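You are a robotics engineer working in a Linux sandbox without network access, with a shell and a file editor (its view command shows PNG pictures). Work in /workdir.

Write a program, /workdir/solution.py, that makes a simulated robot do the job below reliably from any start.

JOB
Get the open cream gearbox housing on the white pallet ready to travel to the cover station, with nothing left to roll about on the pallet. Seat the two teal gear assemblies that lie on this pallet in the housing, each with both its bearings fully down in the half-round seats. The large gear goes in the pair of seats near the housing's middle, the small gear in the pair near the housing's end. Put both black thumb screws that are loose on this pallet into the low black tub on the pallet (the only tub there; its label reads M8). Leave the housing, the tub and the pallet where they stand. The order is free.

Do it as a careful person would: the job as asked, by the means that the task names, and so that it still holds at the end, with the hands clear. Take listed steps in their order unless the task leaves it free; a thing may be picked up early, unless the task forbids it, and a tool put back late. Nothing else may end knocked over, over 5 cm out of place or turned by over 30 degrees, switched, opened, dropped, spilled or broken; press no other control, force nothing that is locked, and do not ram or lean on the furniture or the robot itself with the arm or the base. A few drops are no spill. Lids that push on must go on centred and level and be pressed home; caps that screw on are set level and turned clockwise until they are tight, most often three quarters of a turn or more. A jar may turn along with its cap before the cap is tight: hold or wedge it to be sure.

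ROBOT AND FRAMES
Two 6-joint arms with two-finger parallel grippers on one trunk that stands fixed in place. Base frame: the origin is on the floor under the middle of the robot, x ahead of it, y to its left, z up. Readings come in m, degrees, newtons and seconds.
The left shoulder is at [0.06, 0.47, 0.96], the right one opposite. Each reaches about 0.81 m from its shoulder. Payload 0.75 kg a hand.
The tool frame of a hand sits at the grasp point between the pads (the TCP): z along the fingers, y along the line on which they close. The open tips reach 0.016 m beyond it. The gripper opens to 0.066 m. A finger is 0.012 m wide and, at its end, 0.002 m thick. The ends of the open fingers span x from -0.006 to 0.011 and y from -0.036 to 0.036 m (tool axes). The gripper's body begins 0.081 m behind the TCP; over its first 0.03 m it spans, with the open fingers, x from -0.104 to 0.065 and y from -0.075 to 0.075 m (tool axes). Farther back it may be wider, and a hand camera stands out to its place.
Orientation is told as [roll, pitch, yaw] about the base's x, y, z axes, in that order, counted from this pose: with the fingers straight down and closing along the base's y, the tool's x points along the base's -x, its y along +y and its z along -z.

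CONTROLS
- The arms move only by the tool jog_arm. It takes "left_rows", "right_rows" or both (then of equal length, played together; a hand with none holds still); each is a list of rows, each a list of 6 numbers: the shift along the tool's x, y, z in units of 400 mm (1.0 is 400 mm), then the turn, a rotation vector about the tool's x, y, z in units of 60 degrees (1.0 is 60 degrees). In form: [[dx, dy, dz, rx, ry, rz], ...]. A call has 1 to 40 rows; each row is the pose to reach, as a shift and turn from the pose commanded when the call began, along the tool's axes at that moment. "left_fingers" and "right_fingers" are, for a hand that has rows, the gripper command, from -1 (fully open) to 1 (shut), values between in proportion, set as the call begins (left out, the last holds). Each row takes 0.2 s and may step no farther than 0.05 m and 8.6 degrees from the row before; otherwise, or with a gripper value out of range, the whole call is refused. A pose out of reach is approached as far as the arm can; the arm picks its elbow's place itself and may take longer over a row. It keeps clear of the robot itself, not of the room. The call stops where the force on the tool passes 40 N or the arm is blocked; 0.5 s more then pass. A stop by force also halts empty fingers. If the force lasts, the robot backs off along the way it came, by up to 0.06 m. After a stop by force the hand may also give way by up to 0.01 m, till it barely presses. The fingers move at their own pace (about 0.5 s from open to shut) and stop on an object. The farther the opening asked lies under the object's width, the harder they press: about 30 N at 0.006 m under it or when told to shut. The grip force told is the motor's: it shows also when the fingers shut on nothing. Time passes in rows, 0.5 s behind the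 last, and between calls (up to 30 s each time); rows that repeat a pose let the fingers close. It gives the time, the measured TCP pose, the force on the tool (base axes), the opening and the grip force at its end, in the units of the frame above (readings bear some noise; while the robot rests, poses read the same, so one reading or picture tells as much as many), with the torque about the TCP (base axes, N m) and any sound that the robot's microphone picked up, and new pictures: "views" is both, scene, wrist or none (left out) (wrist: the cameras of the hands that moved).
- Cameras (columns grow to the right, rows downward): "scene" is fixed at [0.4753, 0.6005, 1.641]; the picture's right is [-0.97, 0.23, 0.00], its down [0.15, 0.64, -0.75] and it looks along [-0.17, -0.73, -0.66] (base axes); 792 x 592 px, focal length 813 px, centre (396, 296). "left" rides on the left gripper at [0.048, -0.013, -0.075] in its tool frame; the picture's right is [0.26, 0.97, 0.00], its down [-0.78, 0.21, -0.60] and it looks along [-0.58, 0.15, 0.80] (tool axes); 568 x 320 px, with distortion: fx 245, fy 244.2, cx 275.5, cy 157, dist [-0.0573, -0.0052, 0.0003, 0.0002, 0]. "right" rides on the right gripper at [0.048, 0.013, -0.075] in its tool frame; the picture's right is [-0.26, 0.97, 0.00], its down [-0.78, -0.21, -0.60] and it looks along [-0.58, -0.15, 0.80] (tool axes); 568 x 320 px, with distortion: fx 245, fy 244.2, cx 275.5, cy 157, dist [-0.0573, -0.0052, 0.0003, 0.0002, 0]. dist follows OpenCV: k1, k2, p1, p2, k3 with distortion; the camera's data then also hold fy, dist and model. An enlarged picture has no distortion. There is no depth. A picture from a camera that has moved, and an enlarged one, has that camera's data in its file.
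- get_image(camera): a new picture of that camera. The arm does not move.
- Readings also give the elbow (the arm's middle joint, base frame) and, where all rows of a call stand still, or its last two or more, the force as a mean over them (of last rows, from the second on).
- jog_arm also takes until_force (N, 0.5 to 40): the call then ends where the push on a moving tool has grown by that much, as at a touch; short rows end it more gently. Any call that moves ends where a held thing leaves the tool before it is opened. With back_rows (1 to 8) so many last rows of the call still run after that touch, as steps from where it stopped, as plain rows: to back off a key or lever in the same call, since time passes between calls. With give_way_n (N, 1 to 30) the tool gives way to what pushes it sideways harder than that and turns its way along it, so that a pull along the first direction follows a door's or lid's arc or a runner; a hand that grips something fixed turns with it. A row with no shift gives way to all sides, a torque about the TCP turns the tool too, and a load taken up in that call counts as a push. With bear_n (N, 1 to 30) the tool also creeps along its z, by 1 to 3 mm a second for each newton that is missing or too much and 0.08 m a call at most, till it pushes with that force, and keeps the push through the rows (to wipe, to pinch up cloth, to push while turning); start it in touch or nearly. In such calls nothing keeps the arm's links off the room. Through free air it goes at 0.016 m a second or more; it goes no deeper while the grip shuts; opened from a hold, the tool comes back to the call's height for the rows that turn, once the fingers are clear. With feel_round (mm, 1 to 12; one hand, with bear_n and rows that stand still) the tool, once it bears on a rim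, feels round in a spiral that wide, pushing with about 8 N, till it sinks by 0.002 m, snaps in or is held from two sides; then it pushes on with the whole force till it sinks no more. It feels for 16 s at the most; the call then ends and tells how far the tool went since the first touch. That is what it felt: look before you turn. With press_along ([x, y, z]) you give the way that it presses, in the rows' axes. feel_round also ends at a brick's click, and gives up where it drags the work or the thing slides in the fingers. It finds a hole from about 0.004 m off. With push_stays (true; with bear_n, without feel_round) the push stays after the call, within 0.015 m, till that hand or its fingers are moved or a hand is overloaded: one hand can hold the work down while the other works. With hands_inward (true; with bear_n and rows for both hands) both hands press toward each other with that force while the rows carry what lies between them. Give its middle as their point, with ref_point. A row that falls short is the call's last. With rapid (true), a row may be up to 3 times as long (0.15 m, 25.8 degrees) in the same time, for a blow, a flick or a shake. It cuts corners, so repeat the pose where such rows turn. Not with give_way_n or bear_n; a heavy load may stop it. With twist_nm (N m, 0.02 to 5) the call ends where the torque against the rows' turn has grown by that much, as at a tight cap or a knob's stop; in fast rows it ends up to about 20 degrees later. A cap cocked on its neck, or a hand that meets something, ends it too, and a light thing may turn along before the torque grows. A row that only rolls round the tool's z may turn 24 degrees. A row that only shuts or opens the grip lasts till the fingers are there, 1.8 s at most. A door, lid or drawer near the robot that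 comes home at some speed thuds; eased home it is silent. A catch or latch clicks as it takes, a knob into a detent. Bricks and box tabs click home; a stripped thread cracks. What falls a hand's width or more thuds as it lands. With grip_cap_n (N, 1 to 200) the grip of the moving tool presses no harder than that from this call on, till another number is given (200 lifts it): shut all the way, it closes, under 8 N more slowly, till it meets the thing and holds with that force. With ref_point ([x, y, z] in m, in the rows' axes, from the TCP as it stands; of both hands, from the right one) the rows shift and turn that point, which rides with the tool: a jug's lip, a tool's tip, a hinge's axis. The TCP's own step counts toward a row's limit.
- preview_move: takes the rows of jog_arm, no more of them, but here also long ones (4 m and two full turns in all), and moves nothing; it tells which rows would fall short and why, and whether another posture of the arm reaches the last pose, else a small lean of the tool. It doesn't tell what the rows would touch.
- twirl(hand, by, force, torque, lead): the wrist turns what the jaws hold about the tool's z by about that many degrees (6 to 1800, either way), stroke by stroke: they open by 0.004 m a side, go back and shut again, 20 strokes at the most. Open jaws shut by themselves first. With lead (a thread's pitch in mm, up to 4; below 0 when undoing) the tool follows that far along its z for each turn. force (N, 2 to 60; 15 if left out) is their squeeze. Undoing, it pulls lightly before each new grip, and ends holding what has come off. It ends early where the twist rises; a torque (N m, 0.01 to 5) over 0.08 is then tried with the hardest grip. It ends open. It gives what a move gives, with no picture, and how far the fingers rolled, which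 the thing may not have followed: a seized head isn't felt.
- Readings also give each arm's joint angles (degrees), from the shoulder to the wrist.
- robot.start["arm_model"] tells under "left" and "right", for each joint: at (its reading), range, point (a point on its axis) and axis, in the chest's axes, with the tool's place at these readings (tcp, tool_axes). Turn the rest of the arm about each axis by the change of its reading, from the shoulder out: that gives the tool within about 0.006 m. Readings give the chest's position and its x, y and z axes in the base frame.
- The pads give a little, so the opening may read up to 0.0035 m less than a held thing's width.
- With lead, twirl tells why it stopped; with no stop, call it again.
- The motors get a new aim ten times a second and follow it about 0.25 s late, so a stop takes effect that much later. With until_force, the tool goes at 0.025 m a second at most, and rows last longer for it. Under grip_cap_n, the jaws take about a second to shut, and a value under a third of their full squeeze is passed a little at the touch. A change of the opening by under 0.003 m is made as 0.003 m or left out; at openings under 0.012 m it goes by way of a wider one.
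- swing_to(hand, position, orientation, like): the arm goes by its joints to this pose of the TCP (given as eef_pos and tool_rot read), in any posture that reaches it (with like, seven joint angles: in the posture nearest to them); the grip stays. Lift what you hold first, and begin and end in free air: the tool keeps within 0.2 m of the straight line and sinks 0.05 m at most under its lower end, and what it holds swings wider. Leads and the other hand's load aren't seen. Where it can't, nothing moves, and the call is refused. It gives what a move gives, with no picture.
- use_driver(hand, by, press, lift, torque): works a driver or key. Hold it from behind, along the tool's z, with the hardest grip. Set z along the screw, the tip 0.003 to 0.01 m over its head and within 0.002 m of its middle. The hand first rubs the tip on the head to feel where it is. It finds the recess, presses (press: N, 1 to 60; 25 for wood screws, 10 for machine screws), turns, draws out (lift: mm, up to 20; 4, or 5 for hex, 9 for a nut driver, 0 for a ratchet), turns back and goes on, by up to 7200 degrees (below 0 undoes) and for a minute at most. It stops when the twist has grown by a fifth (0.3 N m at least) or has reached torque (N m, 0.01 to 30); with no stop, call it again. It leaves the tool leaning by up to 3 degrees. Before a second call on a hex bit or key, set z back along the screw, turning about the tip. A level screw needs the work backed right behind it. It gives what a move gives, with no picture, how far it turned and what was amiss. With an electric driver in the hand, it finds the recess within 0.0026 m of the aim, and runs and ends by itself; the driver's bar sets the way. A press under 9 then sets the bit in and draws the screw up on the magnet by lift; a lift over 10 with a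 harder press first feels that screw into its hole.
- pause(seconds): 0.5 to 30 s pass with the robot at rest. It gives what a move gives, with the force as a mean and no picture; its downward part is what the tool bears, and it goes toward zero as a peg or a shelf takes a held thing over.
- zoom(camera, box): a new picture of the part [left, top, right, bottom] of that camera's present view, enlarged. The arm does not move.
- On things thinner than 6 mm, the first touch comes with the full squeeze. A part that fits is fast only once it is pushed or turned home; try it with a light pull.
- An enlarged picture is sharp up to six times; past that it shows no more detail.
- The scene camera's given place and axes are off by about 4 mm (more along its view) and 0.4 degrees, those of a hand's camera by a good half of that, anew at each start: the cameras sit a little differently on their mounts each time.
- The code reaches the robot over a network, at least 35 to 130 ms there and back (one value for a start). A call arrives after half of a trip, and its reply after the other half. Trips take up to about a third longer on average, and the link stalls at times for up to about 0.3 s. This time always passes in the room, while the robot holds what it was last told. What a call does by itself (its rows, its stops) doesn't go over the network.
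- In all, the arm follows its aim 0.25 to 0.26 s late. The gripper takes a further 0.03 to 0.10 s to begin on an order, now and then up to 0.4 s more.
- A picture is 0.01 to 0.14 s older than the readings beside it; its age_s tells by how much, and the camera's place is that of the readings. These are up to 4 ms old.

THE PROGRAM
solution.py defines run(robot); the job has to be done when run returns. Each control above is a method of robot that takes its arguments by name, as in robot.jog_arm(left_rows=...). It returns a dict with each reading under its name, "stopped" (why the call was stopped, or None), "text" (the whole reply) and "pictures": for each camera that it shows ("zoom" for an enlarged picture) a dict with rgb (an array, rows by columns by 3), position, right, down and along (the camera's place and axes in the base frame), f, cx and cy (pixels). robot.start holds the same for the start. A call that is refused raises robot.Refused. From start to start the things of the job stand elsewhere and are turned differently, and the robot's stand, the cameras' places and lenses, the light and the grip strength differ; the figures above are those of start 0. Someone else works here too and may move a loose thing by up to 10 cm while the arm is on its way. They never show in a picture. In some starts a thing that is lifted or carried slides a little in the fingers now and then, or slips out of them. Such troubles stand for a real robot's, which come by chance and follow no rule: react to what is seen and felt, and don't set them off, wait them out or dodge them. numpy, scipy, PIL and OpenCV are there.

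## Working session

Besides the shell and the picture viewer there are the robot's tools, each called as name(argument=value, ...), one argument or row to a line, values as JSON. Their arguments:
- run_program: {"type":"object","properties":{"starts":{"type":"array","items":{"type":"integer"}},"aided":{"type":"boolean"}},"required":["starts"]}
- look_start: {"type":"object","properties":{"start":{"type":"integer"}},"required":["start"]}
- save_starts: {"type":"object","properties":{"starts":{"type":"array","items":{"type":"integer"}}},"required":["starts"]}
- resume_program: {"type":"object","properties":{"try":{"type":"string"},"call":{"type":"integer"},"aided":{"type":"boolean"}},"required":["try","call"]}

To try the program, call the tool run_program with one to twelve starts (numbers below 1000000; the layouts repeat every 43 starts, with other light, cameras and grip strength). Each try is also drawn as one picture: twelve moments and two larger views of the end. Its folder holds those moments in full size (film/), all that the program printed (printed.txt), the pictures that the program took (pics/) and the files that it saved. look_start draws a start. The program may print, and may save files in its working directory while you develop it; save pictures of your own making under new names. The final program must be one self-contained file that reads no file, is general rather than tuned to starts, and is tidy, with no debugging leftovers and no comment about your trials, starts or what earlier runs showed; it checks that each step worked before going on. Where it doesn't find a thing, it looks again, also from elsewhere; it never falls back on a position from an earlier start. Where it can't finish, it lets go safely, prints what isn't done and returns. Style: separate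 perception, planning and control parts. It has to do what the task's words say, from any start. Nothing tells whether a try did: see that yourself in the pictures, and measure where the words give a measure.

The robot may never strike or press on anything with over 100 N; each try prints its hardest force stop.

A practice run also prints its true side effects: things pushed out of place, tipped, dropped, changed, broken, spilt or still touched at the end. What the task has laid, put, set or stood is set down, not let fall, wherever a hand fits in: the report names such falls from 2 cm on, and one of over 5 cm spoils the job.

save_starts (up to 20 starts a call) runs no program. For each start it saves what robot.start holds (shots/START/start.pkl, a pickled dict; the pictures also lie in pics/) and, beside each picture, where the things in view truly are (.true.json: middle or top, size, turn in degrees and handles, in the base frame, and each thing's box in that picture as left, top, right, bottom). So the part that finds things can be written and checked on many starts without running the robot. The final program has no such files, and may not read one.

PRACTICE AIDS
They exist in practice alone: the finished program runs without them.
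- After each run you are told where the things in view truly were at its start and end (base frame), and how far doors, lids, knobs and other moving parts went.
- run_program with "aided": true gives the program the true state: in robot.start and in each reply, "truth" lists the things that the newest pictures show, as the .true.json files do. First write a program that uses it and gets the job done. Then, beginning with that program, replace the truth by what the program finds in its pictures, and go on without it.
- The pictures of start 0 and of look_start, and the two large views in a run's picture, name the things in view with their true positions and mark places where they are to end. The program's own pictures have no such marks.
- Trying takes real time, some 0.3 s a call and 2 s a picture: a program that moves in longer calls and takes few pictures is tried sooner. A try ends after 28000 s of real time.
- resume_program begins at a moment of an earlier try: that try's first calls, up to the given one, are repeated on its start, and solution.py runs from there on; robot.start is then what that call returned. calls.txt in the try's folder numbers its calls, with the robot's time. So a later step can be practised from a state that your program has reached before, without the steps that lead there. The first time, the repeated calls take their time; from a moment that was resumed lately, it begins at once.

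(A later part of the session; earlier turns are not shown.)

```bash
cd /workdir/runs/030_start217 && cut -c1-230 log.txt | head -230
```

```text
  mv 25 miss [0.6 2.1 1. ] 0.8deg |F| 5 sp183 gap 66.0
  confirm [ 2.3 -0.1 -1.6  0.6 -0.  -0.1] lag [ 0.1 -0.3  0.1 -0.1 -0.2 -0.1] t8.1
  mv 25 miss [ 22.  242.9  57.8] 2.4deg |F|13 sp129 gap 66.0
  confirm [ 2.8 -4.1 -5.9 -0.4 -0.3  0.1] lag [ 0.  -1.4  0.4 -0.4 -0.4 -0.2] t13.6
find housing  True 0.91/492 0.46/251 0.19/98 [497.1 -39.8 998. ] 1.2s
find tub  False 0.69/153 0.48/46 0.46/99  4.1s
find large gear  True 0.79/269 0.78/266 0.70/237 [673.7 102.8 966. ] 2.6s
find small gear  True 0.85/273 0.71/231 0.36/113 [524.  127.5 943.9] 0.9s
find thumb screw  True 0.94/78 0.76/66 0.52/44 [427.8 106.4 948.4] 1.0s
find thumb screw  True 0.76/66 0.49/22 0.45/5 [ 393.5 -150.9  948.5] 0.9s
scene 0 t14 housi 0.96/522 [-0.  -0.7 -0.6] missing ['tub']
  mv 27 miss [-4.1 -4.3  0.5] 0.3deg |F|23 sp46 gap 66.0
look 1 t34 housi 0.97/293 [-9.3  4.2  2.9] | large 0.71/210 [0.1 0.7 0.5] | small 0.66/37 [-0.2  0.5  0.7] | thumb 0.90/27 [0.3 2.  0.8]  off [ 0.8 -5.5 -0.6 -1.2  0.6 -2.3]  0.8s
find tub  True 0.96/172 0.96/172 0.95/171 [674.8 -66.8 919.5] 2.5s
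== take thumb screw right t34
  mv 25 miss [-1.  -1.  -2.5] 0.3deg |F| 9 sp36 gap 66.0
look 2 t47 housi 0.89/285 [0.7 0.4 0.7] | small 0.86/254 [ 1.5 -1.3 -0.9] | thumb 0.85/45 [-0.3  0.8  0.5] | tub 1.00/46 [-0.9 -1.9 -0. ]  off [ 1.2 -4.1 -1.4 -1.1  0.5 -2. ]  0.4s
  mv  7 miss [ 0.4  0.5 -0.7] 0.1deg |F|12 sp56 gap 43.9
look 3 t51 housi 0.97/29 [ 0.1 -0.1  0.5] | small 0.78/68 [ 0.3  0.5 -0.3] | thumb 0.87/60 [ 0.1  0.1 -0.8]  off [ 1.5 -3.9  0.4 -0.8 -0.1 -2.1]  0.4s
  mv  7 miss [1.3 1.2 4. ] 0.6deg |F|21 sp43 gap 43.9
look 4 t54 small 0.85/88 [ 0.4 -0.1 -0.3] | thumb 0.97/56 [ 0.7  0.2 -0.9]  off [ 0.4 -3.8  0.9 -0.9  0.  -2. ]  0.2s
  mv  4 miss [-1.2 -1.3 -5.5] 0.5deg |F|30 sp37 gap 43.9
  mv  1 miss [-0.6 -0.  -2.5] 0.4deg |F|31 sp33 gap 43.9
  mv  1 miss [0.8 0.9 0.2] 0.4deg |F|15 sp32 gap 43.9
  settled [ 1.   1.3 -0.7] (2, 2, 2.5)
look 5 t58 small 0.92/81 [0.3 0.1 0.2] | thumb 1.00/54 [-0.3  0.  -0.3]  off [ 0.1 -3.7  0.8 -0.9  0.1 -2. ]  0.3s
  settled [ 0.   0.4 -1.2] (2.5, 2.5, 3)
look 6 t60 *thumb 0.94/31 [0.5 1.8 1.3] | small 0.89/85 [ 0.1 -0.   0.1]  off [ 0.1 -3.7  0.9 -0.9  0.2 -2. ]  0.2s
  mv  4 miss [-2.5  3.  -0.4] 0.4deg |F|23 sp24 gap 16.3
look 7 t62 *thumb 0.97/32 [ 0.   0.1 -0.2] | small 0.80/115 [-0.1  0.1  0.3]  off [ 0.  -3.9  0.6 -0.9  0.2 -2.1]  0.2s
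== put thumb screw right t62
  rest 9.2 [  40.3  -35.9    0.  -163.7] [675.5 -81.9 973.1] sp27 
  mv 68 miss [-0.3 -1.1 -2.5] 0.4deg |F|15 sp35 gap 16.3
look 8 t82 -*thumb 0.66/21 [ 0.3 -0.4  0.4] | -housi 0.87/27 [-0.1 -0.1  0.1] | large 0.64/193 [ 0.4 -0.   0.2] | small 0.86/142 [-3.6  1.   1.8] | tub 0.91/134 [-0.5 -0.8  0.9]  off [-3.9  1.4 -4.8 -1.   1.9 -0.3]  0.7s
  rest 9.5 [  40.3  -35.9    0.  -163.6] [676.2 -81.6 977.7] sp25 
  mv  7 miss [-0.3  0.2 -0.4] 0.4deg |F| 6 sp27 gap 16.3
look 9 t87 -*thumb 0.62/20 [-0.1 -0.6  1.3] | large 0.70/183 [0.4 0.1 0.2] | small 0.82/92 [-0.3 -0.4 -0.3] | tub 0.87/117 [-0.5 -0.2  0.5]  off [-3.9  1.6 -5.1 -1.1  1.8 -0.2]  0.5s
  rest 9.5 [  40.3  -35.9    0.  -163.6] [676.  -81.5 977.8] sp25 
  mv  4 miss [ 1.   0.7 -2.7] 0.3deg |F|34 sp21 gap 16.3
  mv  2 miss [ 0.5 -0.2 -0.9] 0.3deg |F|11 sp23 gap 16.3
  settled [ 0.9  0.2 -0.9] (3, 3, 2.5)
  settled [ 0.9  0.2 -0. ] (3, 3, 2.5)
  settled [ 0.9  0.2 -0. ] (3, 3, 2.5)
  settled [ 0.9  0.2 -0. ] (3, 3, 2.5)
  settled [ 0.9  0.2 -0. ] (3, 3, 2.5)
  mv  2 miss [ 1.7 -1.  12.5] 0.8deg |F|28 sp18 gap 28.3
  mv  2 miss [0.3 0.  1. ] 0.1deg |F|14 sp20 gap 28.3
  mv  7 miss [  0.1  -0.1 -15.7] 0.9deg |F|10 sp44 gap 28.3
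  mv 39 miss [ 2.6  0.6 -2.9] 0.6deg |F| 4 sp189 gap 28.3
  confirm [-0.2 -0.3  0.  -0.   0.  -0.1] lag [-0.2 -0.5 -0.5 -0.1  0.1 -0.4] t109.9
find thumb screw  False 0.52/30 0.48/29 0.00/0  0.8s
find thumb screw fallen False 0.66/27 0.57/33 0.79/11  5.0s
scene 10 t110 housi 0.96/521 [-0.1  0.6 -0.1] | large 0.81/275 [-0.3 -0.3  0.1] | small 0.84/272 [ 0.3 -0.5 -0.1] | thumb 0.78/68 [ 0.1 -0.3  0. ] | tub 0.69/144 [-0.9  0.4  0.1] missing []
== take thumb screw right t110
  mv 30 miss [-3.5  3.2  7.1] 1.4deg |F|17 sp34 gap 28.3
look 11 t129 housi 0.92/377 [-0.   0.3 -0.3] | small 0.97/28 [-0.1  0.3  0.4]  off [-1.3 -4.7  0.2 -1.7  0.1 -2.6]  0.3s
  mv  8 miss [ 0.9  4.4 -3.3] 0.8deg |F|15 sp134 gap 44.4
look 12 t133 housi 1.00/45 [-0.4 -0.3  0. ] | thumb 0.81/44 [-0.4  0.6 -0.6]  off [ 0.5 -4.7  1.5 -1.9 -0.2 -2.1]  0.2s
  mv  7 miss [0.3 3.4 3.1] 1.0deg |F| 6 sp148 gap 44.4
look 13 t136 -thumb 0.59/32 [-0.  -0.1 -0.2]  off [ 0.4 -4.5  1.4 -1.9 -0.2 -1.9]  0.1s
find thumb screw  False 0.61/33 0.56/23 0.52/28  0.4s
find thumb screw fallen False 0.68/62 0.56/51 0.47/42  1.0s
!! Setback: the thumb screw is not where it was.
  mv  5 miss [-0.3  1.2 -2.4] 0.7deg |F|10 sp131 gap 44.4
  mv 29 miss [-0.4  1.4 -1. ] 0.3deg |F|10 sp189 gap 44.4
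  confirm [ 0.  -0.1  0.1  0.   0.   0. ] lag [-0.3 -0.  -0.7  0.   0.1 -0.1] t150.8
find thumb screw  False 0.67/58 0.71/29 0.00/0  0.8s
find thumb screw fallen False 0.71/56 0.68/57 0.62/52  4.8s
find thumb screw  False 0.67/58 0.71/29 0.00/0  0.8s
find thumb screw fallen False 0.71/56 0.68/57 0.62/52  4.9s
scene 14 t151 housi 0.96/518 [-0.   0.1 -0.1] | large 0.83/282 [ 0.  -0.1  0.1] | small 0.86/278 [ 0.1 -0.2 -0.1] | tub 0.68/143 [-0.1 -0.1 -0.1] missing ['thumb screw']
  mv 26 miss [-3.9  1.6  1.8] 0.7deg |F|15 sp45 gap 66.0
look 15 t174 housi 0.92/369 [ 0.6 -0.7  1.2] | large 0.73/223 [ 0.5 -0.   0.3] | small 0.82/76 [0.1 0.2 0.2] | tub 0.95/166 [ 1.1  0.3 -0.5]  off [-2.  -4.3 -0.2 -1.5  0.4 -2.6]  0.7s
find thumb screw  False 0.66/25 0.56/14 0.00/0  0.9s
find thumb screw fallen False 0.59/54 0.58/45 0.53/41  3.2s
  mv 26 miss [ 4.8 -1.5  1.4] 0.5deg |F| 4 sp183 gap 66.0
  confirm [-0.2 -0.3  0.1  0.  -0.  -0.1] lag [-0.4 -0.5 -0.5 -0.   0.1 -0.1] t189.6
  mv 28 miss [-1.   3.7  0.6] 0.5deg |F|20 sp43 gap 66.0
look 16 t197 housi 0.94/242 [-3.1 -4.8 -3.6] | large 0.60/139 [ 0.1 -0.5  0.2] | small 0.78/201 [ 0.3 -0.1  0. ] | tub 0.99/72 [-0.8 -1.1 -1. ]  off [ 0.5  1.7  1.6  0.6 -1.1  0.9]  1.0s
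find thumb screw  False 0.95/20 0.63/32 0.85/11  0.7s
find thumb screw fallen False 0.73/8 0.00/0 0.00/0  2.9s
  mv 28 miss [-0.6 -2.  -3.1] 0.9deg |F|12 sp187 gap 66.0
  confirm [-0.4  1.7  0.4  0.   0.   0. ] lag [ 0.2  0.  -0.6  0.1 -0.1 -0. ] t212.0
  mv 25 miss [-2.2  1.6  7.2] 0.7deg |F|17 sp41 gap 66.0
look 17 t220 large 0.62/208 [-0.6  0.2 -0.1] | small 0.80/33 [-0.2  0.1  0.3] | tub 0.96/192 [ 0.6  0.2 -1.1]  off [-3.1 -3.9 -0.2 -1.3  0.9 -2.5]  0.4s
find thumb screw  False 0.00/0 0.00/0 0.00/0  0.6s
find thumb screw fallen False 0.71/42 0.00/0 0.00/0  2.5s
  mv 25 miss [ 1.   0.5 -2.8] 0.5deg |F|12 sp189 gap 66.0
  confirm [ 0.1 -0.1  0.2  0.   0.   0. ] lag [-0.3 -0.1 -0.7 -0.   0.2 -0.1] t232.9
  mv 27 miss [-1.1  1.   2.9] 0.4deg |F|23 sp42 gap 66.0
look 18 t241 housi 0.87/447 [0.6 2.5 1.8] | large 0.71/169 [ 0.2 -0.1 -0.2] | small 0.76/249 [-0.2 -0.8 -1.1] | tub 1.00/102 [ 0.1  0.4 -0.5]  off [-1.2 -0.2  0.8  1.3 -0.7  0.9]  0.5s
find thumb screw  False 0.67/58 0.71/17 0.75/12  0.7s
find thumb screw fallen False 0.64/30 0.48/33 0.46/26  3.2s
  mv 27 miss [-0.3  2.2 -0.7] 0.6deg |F| 7 sp184 gap 66.0
  confirm [0.  0.  0.1 0.  0.  0.1] lag [-0.4 -0.1 -0.5  0.2 -0.1 -0.6] t256.9
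  mv 22 miss [-2.3  3.3 -0.2] 0.8deg |F| 9 sp139 gap 66.0
look 19 t265 housi 0.97/459 [-1.3 -1.2  1.5] | -large 0.51/73 [ 0.3 -0.3 -0.2] | small 0.60/44 [0.3 0.  0. ] | tub 0.96/93 [ 0.   0.5 -0.4]  off [ 0.7 -3.7  0.9 -1.5  0.1 -2.4]  0.6s
find thumb screw  True 0.95/69 0.56/20 0.49/43 [ 387.6 -149.2  948.4] 0.6s
== take thumb screw right t265
  mv 20 miss [-0.1  1.5  0.3] 0.4deg |F|19 sp34 gap 66.0
look 20 t273 housi 0.92/373 [ 0.1  0.6 -0.6] | thumb 0.68/44 [-0.3 -0.8  0.3]  off [-1.1 -4.1  0.4 -1.6  0.3 -2.6]  0.2s
  mv  8 miss [ 0.5  4.3 -5.4] 0.8deg |F|16 sp134 gap 43.9
look 21 t277 housi 1.00/34 [ 0.4 -0.1 -0. ] | thumb 0.83/45 [ 0.1  0.  -0.9]  off [ 0.1 -4.   2.  -1.7 -0.2 -2.1]  0.2s
  mv  6 miss [ 0.7  1.7 -0.9] 0.5deg |F|10 sp149 gap 43.9
look 22 t279 -thumb 0.65/35 [-0.2 -0.1 -0.2]  off [-0.  -3.9  1.8 -1.7 -0.1 -1.9]  0.1s
find thumb screw  False 0.61/33 0.59/32 0.52/22  0.3s
find thumb screw fallen False 0.62/56 0.52/47 0.45/37  0.8s
!! Setback: the thumb screw is not where it was.
  mv  5 miss [0.5 1.5 4.8] 1.1deg |F|10 sp130 gap 43.9
  mv  1 miss [0.3 2.5 0.4] 0.6deg |F| 7 sp132 gap 43.9
  mv 29 miss [ 1.3 -0.6 -1.2] 0.5deg |F| 8 sp188 gap 43.9
  confirm [0.  0.  0.1 0.  0.  0. ] lag [-0.4 -0.5 -0.5  0.1  0.2  0.1] t296.6
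find thumb screw  False 0.72/63 0.47/7 0.00/0  0.7s
find thumb screw fallen False 0.74/62 0.73/61 0.71/55  4.3s
find thumb screw  False 0.72/63 0.47/7 0.00/0  0.7s
find thumb screw fallen False 0.74/62 0.73/61 0.71/55  4.2s
scene 23 t297 housi 0.95/517 [ 0.3  0.1 -0.1] | large 0.79/268 [-0.1  0.1  0.1] | small 0.88/284 [-0.  -0.2 -0. ] | tub 0.62/130 [0.9 0.5 0.1] missing ['thumb screw']
  mv 26 miss [-2.7 -0.6  6.8] 0.5deg |F| 4 sp42 gap 66.0
look 24 t318 housi 0.94/366 [-0.1 -0.3  1.2] | large 0.76/234 [0.4 0.3 0.3] | small 0.82/80 [0.2 0.1 0. ] | tub 0.98/175 [ 0.2  0.1 -0.5]  off [-1.8 -3.7  0.3 -1.5  0.4 -2.5]  0.6s
find thumb screw  False 0.96/23 0.59/16 0.00/0  0.7s
find thumb screw fallen False 0.62/56 0.54/45 0.49/42  2.7s
  mv 26 miss [ 1.  -0.6 -3.9] 1.2deg |F| 6 sp188 gap 66.0
  confirm [ 0.  -0.1  0.1 -0.1 -0.1  0. ] lag [-0.1 -0.7 -0.6 -0.1  0.2  0.3] t332.9
  mv 28 miss [-1.4  2.6  2.1] 0.3deg |F|21 sp44 gap 66.0
look 25 t340 housi 0.80/226 [-0.5 -0.1 -0.6] | large 0.60/139 [ 0.1 -0.3  0.3] | small 0.73/176 [-0.1  0.1  0.5] | tub 0.97/74 [-0.7 -0.9 -1. ]  off [ 0.   1.   1.5  0.8 -1.1  1.1]  0.5s
find thumb screw  False 0.97/32 1.00/17 0.86/12  0.6s
find thumb screw fallen False 0.82/9 0.53/10 0.46/40  2.3s
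  mv 28 miss [ 0.6 -0.7  0.2] 0.3deg |F|13 sp185 gap 66.0
  confirm [ 0.2  1.7  0.1 -0.1  0.1 -0. ] lag [ 0.2  0.2 -0.8  0.1 -0.1 -0. ] t354.1
  mv 25 miss [-3.8  1.9  8.4] 0.5deg |F|27 sp41 gap 66.0
look 26 t362 housi 0.99/151 [-0.1 -0.1  0.1] | large 0.66/218 [-0.   0.  -0.1] | small 0.89/56 [-0.3  0.   0.2] | tub 0.97/194 [-0.4  0.1 -0.3]  off [-2.3 -3.2 -0.1 -1.5  0.7 -2.5]  0.6s
find thumb screw  False 0.56/9 0.00/0 0.00/0  0.6s
find thumb screw fallen False 0.70/51 0.63/52 0.54/45  2.4s
  mv 25 miss [-0.5 -0.4 -4.2] 1.2deg |F| 4 sp189 gap 66.0
  confirm [ 0.   0.   0.2 -0.  -0.  -0.2] lag [ 0.1 -0.6 -0.5 -0.1  0.1  0.4] t376.2
  mv 27 miss [-1.1  0.6  1.7] 0.2deg |F|23 sp42 gap 66.0
look 27 t385 housi 0.93/471 [0.4 0.  1. ] | large 0.70/165 [0.2 0.1 0. ] | small 0.75/246 [-0.  -0.5 -1. ] | tub 1.00/96 [-0.3  0.  -0.5]  off [-1.2 -0.4  0.8  1.3 -0.8  1. ]  0.5s
find thumb screw  False 0.69/60 0.69/11 0.48/42  0.7s
find thumb screw fallen False 0.64/30 0.54/45 0.52/38  3.4s
  mv 27 miss [2.2 2.5 0.9] 0.4deg |F|11 sp182 gap 66.0
  confirm [0.  0.1 0.2 0.  0.  0. ] lag [ 0.1 -0.2 -0.4  0.  -0.1 -0.2] t400.5
  mv 22 miss [-3.4 -0.5 -6.1] 0.5deg |F| 9 sp145 gap 66.0
look 28 t409 housi 0.96/436 [-0.7 -0.9  1.2] | -large 0.52/67 [ 0.1 -0.2 -0.4] | small 0.75/53 [0.5 0.1 0.4] | tub 0.95/86 [-0.   0.6 -0.3]  off [ 1.  -3.4  1.  -1.7 -0.  -2.4]  0.5s
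find thumb screw  True 0.96/74 0.64/14 0.51/44 [ 387.9 -149.2  948.4] 0.5s
== take thumb screw right t409
  mv 20 miss [1.5 2.2 3.4] 0.4deg |F| 4 sp32 gap 66.0
look 29 t421 housi 0.91/385 [ 0.5  0.5 -0.8] | -thumb 0.63/40 [-0.2 -1.   0.3]  off [-1.1 -3.8  0.7 -1.7  0.3 -2.5]  0.2s
  mv  8 miss [ 0.3  2.6 -5.2] 0.6deg |F|15 sp136 gap 43.9
look 30 t424 housi 0.97/35 [0.2 0.4 0.5] | thumb 0.91/49 [-0.3 -0.4 -1.3]  off [ 0.5 -3.8  2.2 -1.9 -0.2 -2.1]  0.2s
  mv  6 miss [ 1.4  2.3 -0.4] 0.6deg |F|10 sp149 gap 43.9
look 31 t426 -thumb 0.65/35 [-0.1  0.2 -0.2]  off [ 0.3 -3.6  2.1 -1.9 -0.1 -1.9]  0.1s
find thumb screw  False 0.63/34 0.80/16 0.55/31  0.3s
find thumb screw fallen False 0.63/55 0.56/51 0.49/43  0.8s
!! Setback: the thumb screw is not where it was.
  mv  5 miss [ 1.5 -0.5  3.8] 0.7deg |F|10 sp128 gap 43.9
  mv 29 miss [ 0.2  0.8 -2.8] 0.5deg |F|11 sp190 gap 43.9
  confirm [-0.1 -0.2  0.3 -0.1 -0.1 -0.1] lag [-0.3 -0.4 -0.6 -0.   0.1 -0.1] t442.3
find thumb screw  False 0.74/64 0.49/29 0.57/8  0.6s
find thumb screw fallen False 0.74/63 0.74/62 0.71/55  3.7s
find thumb screw  False 0.74/64 0.49/29 0.57/8  0.6s
find thumb screw fallen False 0.74/63 0.74/62 0.71/55  3.7s
scene 32 t442 housi 0.96/519 [ 0.1  0.2 -0.1] | large 0.80/271 [-0.2 -0.   0.1] | small 0.87/281 [-0.  -0.3  0. ] | tub 0.65/135 [0.2 0.  0.1] missing ['thumb screw']
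  mv 26 miss [-1.7 -1.7 10.1] 1.1deg |F|28 sp42 gap 66.0
look 33 t462 housi 0.94/368 [-0.2 -0.3  0.9] | large 0.73/226 [0.4 0.1 0.1] | small 0.86/86 [-0.1  0.1 -0. ] | tub 0.98/179 [ 0.2  0.3 -0.2]  off [-1.2 -3.6  0.4 -1.6  0.5 -2.5]  0.5s
find thumb screw  False 0.60/25 0.58/11 0.00/0  0.6s
find thumb screw fallen False 0.62/48 0.61/48 0.56/50  2.4s
  mv 26 miss [ 2.7 -0.1 -3.3] 0.9deg |F|12 sp188 gap 66.0
  confirm [-0.2 -0.4  0.2  0.  -0.  -0.1] lag [-0.4 -0.6 -0.5 -0.   0.1 -0. ] t476.2
  mv 28 miss [-1.1  1.1  2.2] 0.4deg |F|21 sp43 gap 66.0
look 34 t484 housi 0.85/243 [-0.3 -0.2 -0.5] | large 0.61/141 [ 0.1 -0.3  0.3] | small 0.78/188 [0.2 0.7 0.6] | tub 0.99/75 [-0.5 -0.7 -0.6]  off [-0.1  0.7  1.5  0.8 -1.1  1.1]  0.4s
find thumb screw  False 0.97/36 0.73/24 0.86/12  0.6s
find thumb screw fallen False 1.00/8 0.57/12 0.48/40  2.1s
  mv 28 miss [-0.6  1.6 -0.2] 0.4deg |F|12 sp184 gap 66.0
  confirm [ 0.5  0.2 -0.1  0.   0.   0. ] lag [-0.2  0.2 -0.8  0.1  0.  -0.5] t496.6
  mv 25 miss [-1.7 -0.6  0.1] 0.9deg |F|19 sp44 gap 66.0
look 35 t504 housi 0.98/41 [ 0.2 -0.   0.1] | large 0.70/206 [-0.   0.2  0.1] | small 0.91/29 [-0.3 -0.   0.1] | tub 0.94/187 [ 0.2  0.1 -0.6]  off [-2.4 -3.2  0.3 -1.5  1.  -2.4]  0.5s
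find thumb screw  False 0.00/0 0.00/0 0.00/0  0.5s
find thumb screw fallen True 0.89/51 0.77/44 0.00/0 [755.5 135.7 929.1] 2.2s
  mv 25 miss [ 3.3 -1.7  1.3] 1.1deg |F| 4 sp187 gap 66.0
  confirm [-0.4 -0.1 -0.2  0.1  0.1 -0.1] lag [-0.2 -0.  -0.9 -0.   0.6  0.1] t516.8
== take small gear left t517
  mv 28 miss [1.9 0.4 3.5] 0.4deg |F|19 sp32 gap 66.0
look 36 t526 housi 0.73/376 [0.6 0.5 1.4] | large 0.69/138 [0.4 0.2 0.1] | small 0.81/123 [ 0.1 -0.4  0.8] | tub 0.99/85 [-0.4 -0.5 -0.4]  off [-3.2 -1.4 -4.1  2.1 -0.   0.2]  0.6s
  mv 10 miss [ -2.9   2.6 -17.3] 2.3deg |F| 9 sp43 gap 46.0
look 37 t530 housi 0.72/271 [ 0.2  0.1 -0.1] | large 0.84/81 [0.3 0.3 0.3] | small 0.80/234 [ 0.1 -0.   0.2] | tub 0.99/66 [-0.3 -0.1 -0.2]  off [-3.5 -1.5 -4.4  2.1  0.2 -0. ]  0.5s
  mv  6 miss [ 4.9 -2.7  2. ] 1.2deg |F| 3 sp38 gap 46.0
look 38 t533 housi 0.70/236 [ 0.2  0.1 -0. ] | large 0.68/69 [ 0.  0. -0.] | small 0.89/265 [-0.4  0.2  0.2] | tub 0.96/67 [-0.7 -0.2 -0.2]  off [-3.1 -1.5 -4.2  2.   0.1  0.1]  0.7s
  mv  4 miss [-0.9  0.5 -9. ] 0.6deg |F| 6 sp48 gap 46.0
  mv  1 miss [-0.1 -0.7  0.2] 0.2deg |F|11 sp48 gap 46.0
  settled [-0.1 -0.8 -1.2] (2, 2, 2.5)
look 39 t536 housi 0.69/161 [ 0.4 -0.  -0.3] | large 0.68/36 [ 0.1  0.4 -0.1] | small 0.90/219 [ 0.4  0.1 -0.1] | tub 0.88/51 [-0.1 -0.1  0.7]  off [-3.5 -1.9 -4.1  2.1  0.1 -0.1]  0.6s
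  settled [-0.9 -1.4 -0.7] (2.5, 2.5, 3)
look 40 t538 *small 0.88/200 [-0.7  0.2 -0.3] | housi 0.69/107 [-0.   0.1 -0.1] | large 0.67/42 [0.2 0.2 0. ]  off [-3.6 -2.  -4.1  2.1  0.1 -0.1]  0.4s
  mv  4 miss [ 1.5  0.7 -0.8] 0.3deg |F|16 sp38 gap 26.9
look 41 t540 *small 0.81/186 [ 0.1 -0.2 -0.2] | housi 0.83/210 [-0.3  0.2  0.4] | -large 0.55/30 [-0.1 -0.  -0.2]  off [-3.3 -1.9 -4.4  2.1  0.   0.1]  0.4s
== put small gear left t540
  rest 9.8 [-62.3   0.    0.  -39. ] [491.1 -93.9 998.4] sp25 [ 28.5 220.5 -27.9  28.5 221.5 -27.3]
  mv 12 miss [ 0.2 -0.6 -6.3] 0.8deg |F| 8 sp95 gap 26.9
look 42 t549 *small 0.75/173 [ 0.2 -0.3 -0. ] | housi 0.91/201 [0.6 0.1 0.5] | tub 0.85/28 [ 0.1 -0.1  0.2]  off [-7.4 -4.8 -5.9  1.8  0.1 -1.2]  0.4s
== set_down small gear left t549
  rest 11.4 [-62.4  -0.2   0.  -38.7] [491.  -93.9 998.4] sp26 [-50.6  98.8  63.6 -50.6  97.7  63.8]
  mv  7 miss [-3.1  3.1 10.6] 1.0deg |F|15 sp29 gap 26.9
look 43 t552 *small 0.80/185 [-0.  -0.2 -0.2] | housi 0.87/132 [-0.1 -0.1 -0.1]  off [-7.2 -4.9 -6.   1.9 -0.1 -0.8]  0.3s
  rest 9.6 [-62.5   0.1   0.  -39. ] [491.  -93.9 998.4] sp26 [-15.1  11.5  50.  -15.1  11.4  51.6]
  mv  4 miss [  1.4  -1.2 -10. ] 0.9deg |F|34 sp16 gap 26.9
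  mv  2 miss [-0.2  0.1  0.1] 0.4deg |F| 9 sp14 gap 26.9
  settled [-0.1 -0.1  0. ] (0.8, 2, 3)
  mv 22 miss [-1.2 -0.4  2.8] 1.1deg |F|23 sp23 gap 27.1
look 44 t564 *small 0.83/166 [-0.7 -1.3  5.7] | housi 0.93/122 [-0.3  0.   0.2]  off [-7.5 -5.1 -6.1  1.8 -0.1 -0.9]  0.4s
  bearings small [-2.  -0.7 20.5 -2.1 -4.  16.8] False
  mv  3 miss [ 1.1  1.9 -3.4] 1.2deg |F|16 sp18 gap 26.9
  mv  1 miss [ 0.6  0.8 -1.3] 0.2deg |F|27 sp18 gap 26.9
look 45 t566 *small 0.83/187 [ 0.9  1.3 -2.4] | housi 0.92/137 [ 0.  -0.3  0.2]  off [-7.1 -4.8 -6.4  1.9 -0.1 -0.8]  0.3s
  rest 19.0 [-57.1  -1.    0.  -37.9] [490.9 -93.9 998.4] sp17 [-2.8  1.5 37.  -2.8  0.  35.5]
  mv  6 miss [-1.1 -0.6 -3.8] 0.7deg |F| 6 sp58 gap 26.9
look 46 t577 *small 0.86/192 [-0.1 -0.   0.2] | housi 0.88/203 [-0.1  0.3 -0.2]  off [-6.3 -4.1 -5.9  1.8 -0.1 -0.8]  0.3s
  mv  9 miss [-1.2 -0.6  0.4] 0.4deg |F|11 sp20 gap 26.9
look 47 t581 *small 0.82/185 [ 0.  -0.1 -0.1] | housi 0.87/129 [-0.  -0.2 -0.5]  off [-6.1 -4.1 -5.8  1.9 -0.1 -0.6]  0.3s
!! Setback: there is no room to set the small gear down.
== put_back small gear left t581
== set_down small gear left t581
  rest 1.1 [-18.3  -1.1   0.  -53.2] [518.6 126.2 944.2] sp39 [ -42.5 -210.5   95.5  -42.5 -210.5   94.9]
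  mv 16 miss [-0.8  1.5 -1.9] 0.2deg |F|28 sp30 gap 26.9
look 48 t591 *small 0.83/184 [-0.4 -0.1  0. ] | housi 0.79/216 [-0.5  0.5 -0.5] | large 0.61/44 [-0.3 -0.3 -0.3]  off [-2.7 -1.6 -3.4  2.1 -0.   0.4]  0.4s
  rest 1.1 [-19.6  -0.9   0.  -53.4] [518.5 126.3 944.2] sp41 [-6.1  3.2 38.6 -6.1  3.3 38.7]
  mv  2 miss [-1.   1.2 -1.7] 0.6deg |F|12 sp33 gap 26.9
  mv  1 miss [-0.6  1.  -1.5] 0.6deg |F|17 sp33 gap 26.9
  settled [-0.7  1.1 -2.7] (0.8, 2, 3)
  mv 19 miss [-0.4  0.3  0.2] 0.2deg |F| 5 sp39 gap 26.9
look 49 t599 *small 0.89/197 [ 0.   0.1 -0.1] | -housi 0.69/72 [0.  0.6 0.4] | -large 0.63/34 [0.4 0.1 0.1]  off [-2.9 -1.9 -3.5  2.1  0.   0.1]  0.4s
```

```bash
cd /workdir && cat dev/log.py
```

```text
# ---------------- dev logging
import pickle, time
np.set_printoptions(precision=1,suppress=True,linewidth=200)
S6=np.array([1000]*3+[1/DEG]*3); REC=[]; MOVES=[]; ST={'n':0,'truth':{},'t':0,'calls':0,'pic':0}
def P(*a):
    with open('log.txt','a') as f: print(*a,file=f)
_print=print
def print(*a,**k):
    _print(*a,**k)
    if 'file' not in k: P('!!',*a)
def _wrap(cls,name,after=None,before=None):
    f=getattr(cls,name)
    def g(self,*a,**k):
        b=before(self,*a,**k) if before else None
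        r=f(self,*a,**k)
        if after: after(self,r,b,*a,**k)
        return r
    setattr(cls,name,g)
def _rd(self,r,b,reply):
    ST['t']=reply['time_s']; ST['reply']=reply; ST['calls']+=1
    if reply.get('stopped'): P('  STOP',reply['stopped'][11:18],reply['stopped'][31:90].replace('the force on the tool passed its limit','force')[:30],'spare %.0f'%(1000*self.arm.spare(self.tool)) if hasattr(self,'reported') else ''); open('stop.txt','a').write(reply['text']+'\n\n')
    if ST['t']>1000: raise RuntimeError('dev time cap')
_wrap(Hand,'_read',_rd)
def _mv(self,r,b,poses,opening):
    MOVES.append((self.name,b[0],self.arm.offset.reported(poses[-1]),self.reported,b[1],self.aim,self.friction.learnt.copy(),len(poses),self.load and self.load.shape.name,r,np.append(ST['reply'][self.name+'_ft_force'],ST['reply'][self.name+'_torque'])))
    P('  mv%3d'%len(poses),'miss',-self.miss(poses[-1])*1000,'%.1fdeg'%(norm(difference(self.tool,poses[-1])[3:])/DEG),'|F|%2.0f'%norm(np.array(ST['reply'][self.name+'_ft_force'])),'sp%.0f'%(1000*self.arm.spare(self.tool)),'gap %.1f'%(self.gap*1000))
_wrap(Hand,'_follow',_mv,lambda self,*a:(self.reported,self.aim))
def _st(self,r,b,goal,tol,*a):
    if min(tol)<3: P('  settled',-self.miss(goal)*1000,tol)
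_wrap(Hand,'settle',_st)
def _vw(self,r,b): ST['view']=r; ST['fits']=[]
_wrap(Hand,'view',_vw)
_conv=convincing
def convincing(fit,body,cov):
    r=_conv(fit,body,cov)
    if fit is not None and 'fits' in ST: ST['fits'].append((body,fit,r,difference(body.pose,fit.pose)))
    return r
def annotate(v,bodies,screens,text,scale=1.5):
    im=cv2.resize(v.rgb[...,::-1],None,fx=scale,fy=scale)
    for b in bodies:
        e=visible_edges(v,b,screens+[o for o in bodies if o is not b])
        if len(e):
            px,n,off,st=match_edges(v,b.pose,e,2)
            for p,o,t in zip(px,off,st):
                if abs(p).max()<5000: cv2.circle(im,tuple(int(x) for x in ((p+.5)*scale-.5)*16),16,(0,200,0) if t>.25 and abs(o)<1 else (0,0,255),-1,cv2.LINE_AA,4)
    cv2.putText(im,'%d %s'%(ST['n'],text),(4,18),0,.6,(0,255,255),2); cv2.imwrite('v%02d.jpg'%ST['n'],im); ST['n']+=1
def _lk(self,seen,b,hand,*a,**k):
    v=ST['view']; last={}
    for body,fit,ok,d in ST['fits']:
        key=body if body in self.world.things else 'load'
        if key!='load' or key not in last or (ok,fit.evidence)>(last[key][2],last[key][1].evidence): last[key]=(body,fit,ok,d)
        ST['swung']=sum(b not in self.world.things for b,*_ in ST['fits'])>1
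    msg=' | '.join('%s%s%s %.2f/%d %s'%('' if ok else '-','*'*(key=='load')*(1+ST['swung']),body.shape.name[:5],fit.share,fit.count,d[:3]*1000) for key,(body,fit,ok,d) in last.items())
    tr=''
    if hand.load and hand.load.shape in GEARS and ST.get('truth'):
        T={x.shape:x for x in _bodies(ST['truth'])}
        if HOUSING in T: ST['H']=T[HOUSING]
        if hand.load.shape in T and 'H' in ST: tr='err %s'%((apply(inverse(self.world.one(HOUSING).pose),hand.held.position)-apply(inverse(T.get(HOUSING,ST['H']).pose),T[hand.load.shape].position))*1000)
    P('look',ST['n'],'t%.0f'%ST['t'],msg,' off',difference(hand.reported,hand.tool)*S6,tr,'%.1fs'%(time.process_time()-b))
    REC.append(dict(n=ST['n'],hand=hand.name,reported=hand.reported,gap=hand.gap,offset=hand.arm.offset.values.copy(),cov=self.world.belief.covariance[self.world.belief.slot(hand.arm.offset)][:,self.world.belief.slot(hand.arm.offset)],
        load=hand.load and (hand.load.shape.name,hand.load.pose),things=[(t.shape.name,t.pose,t in seen) for t in self.world.things],cam=v.pose,rgb=cv2.imencode('.png',v.rgb)[1],focal=v.focal,centre=v.centre))
    annotate(v,self.world.things+([hand.held] if hand.load else []),Bulk(hand.gap).screens(hand.tool),ST.get('step',''))
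_wrap(Job,'look',_lk,lambda *a,**k:time.process_time())
def _step(name):
    def f(self,hand,what,*a):
        ST['step']=name+' '+(hand.load or what).shape.name; P('==',ST['step'],hand.name,'t%.0f'%ST['t'])
    _wrap(Job,name,None,f)
for _n in('take','put','set_down','put_back'): _step(_n)
def _pr(self,g,b,hand,place,*a):
    P('  rest %.1f'%g.cost,hand.arm.attitude(g.tool)[3:]/DEG,(g.tool@g.hold)[:3,3]*1000,'sp%.0f'%(1000*hand.arm.spare(g.tool)),place.misses(hand.held).ravel()*1000 if isinstance(place,Berth) else '')
_wrap(Job,'plan_rest',_pr)
def _hl(self,r,b,body,aside=.005,above=.004):
    m=self.misses(body)
    if abs(m).max()<.04 and aside<.02: P('  bearings',body.shape.name[:5],m.ravel()*1000,r)
_wrap(Berth,'holds',_hl)
def _fd(self,r,b,view,screens,shape,fallen=False):
    R=ST.pop('found',[]); P('find',shape.name,'fallen'*fallen,r,' '.join('%.2f/%d'%(f.share,f.count) for _,f in R[:3]),self.things[-1].position*1000 if r else '','%.1fs'%(time.process_time()-b))
_wrap(World,'find',_fd,lambda *a,**k:time.process_time())
_search=search
def search(*a):
    ST['found']=_search(*a); return ST['found']
def _sv(self,r,b): ST['scene']=r; ST['fits']=[]
_wrap(Job,'scene_view',_sv)
def _scene_log(self):
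    v=ST.pop('scene',None)
    if v is None: return
    last={body:(fit,ok,d) for body,fit,ok,d in ST['fits']}
    P('scene',ST['n'],'t%.0f'%ST['t'],' | '.join('%s%s %.2f/%d %s'%('' if ok else '-',body.shape.name[:5],fit.share,fit.count,d[:3]*1000) for body,(fit,ok,d) in last.items()),'missing',[s.name for s in self.world.missing()])
    annotate(v,self.world.things+[self.world.pallet]*0,[],'scene',1)
_wrap(Job,'look_around',None,lambda self,*a:(_scene_log(self),ST.update(step='around')))
_wrap(Job,'take_stock',lambda self,r,b:_scene_log(self))
_run=run
def run(robot):
    z=robot.zoom
    def zoom(**k):
        r=z(**k); ST['truth']=r.get('truth'); return r
    robot.zoom=zoom
    try: _run(robot)
    finally:
        pickle.dump((REC,MOVES),open('rec.pkl','wb')); P('end t%.0f calls %d cpu %.0f'%(ST['t'],ST['calls'],time.process_time()))
def _ca(self,r,b): P('  confirm',difference(b,self.reported)*S6,'lag',self.friction.lead/DEG,'t%.1f'%ST['t']); open('swing.txt','a').write(ST['reply']['text'][-300:]+'\n')
if hasattr(Hand,'confirm_aim'): _wrap(Hand,'confirm_aim',_ca,lambda self:self.reported)
```

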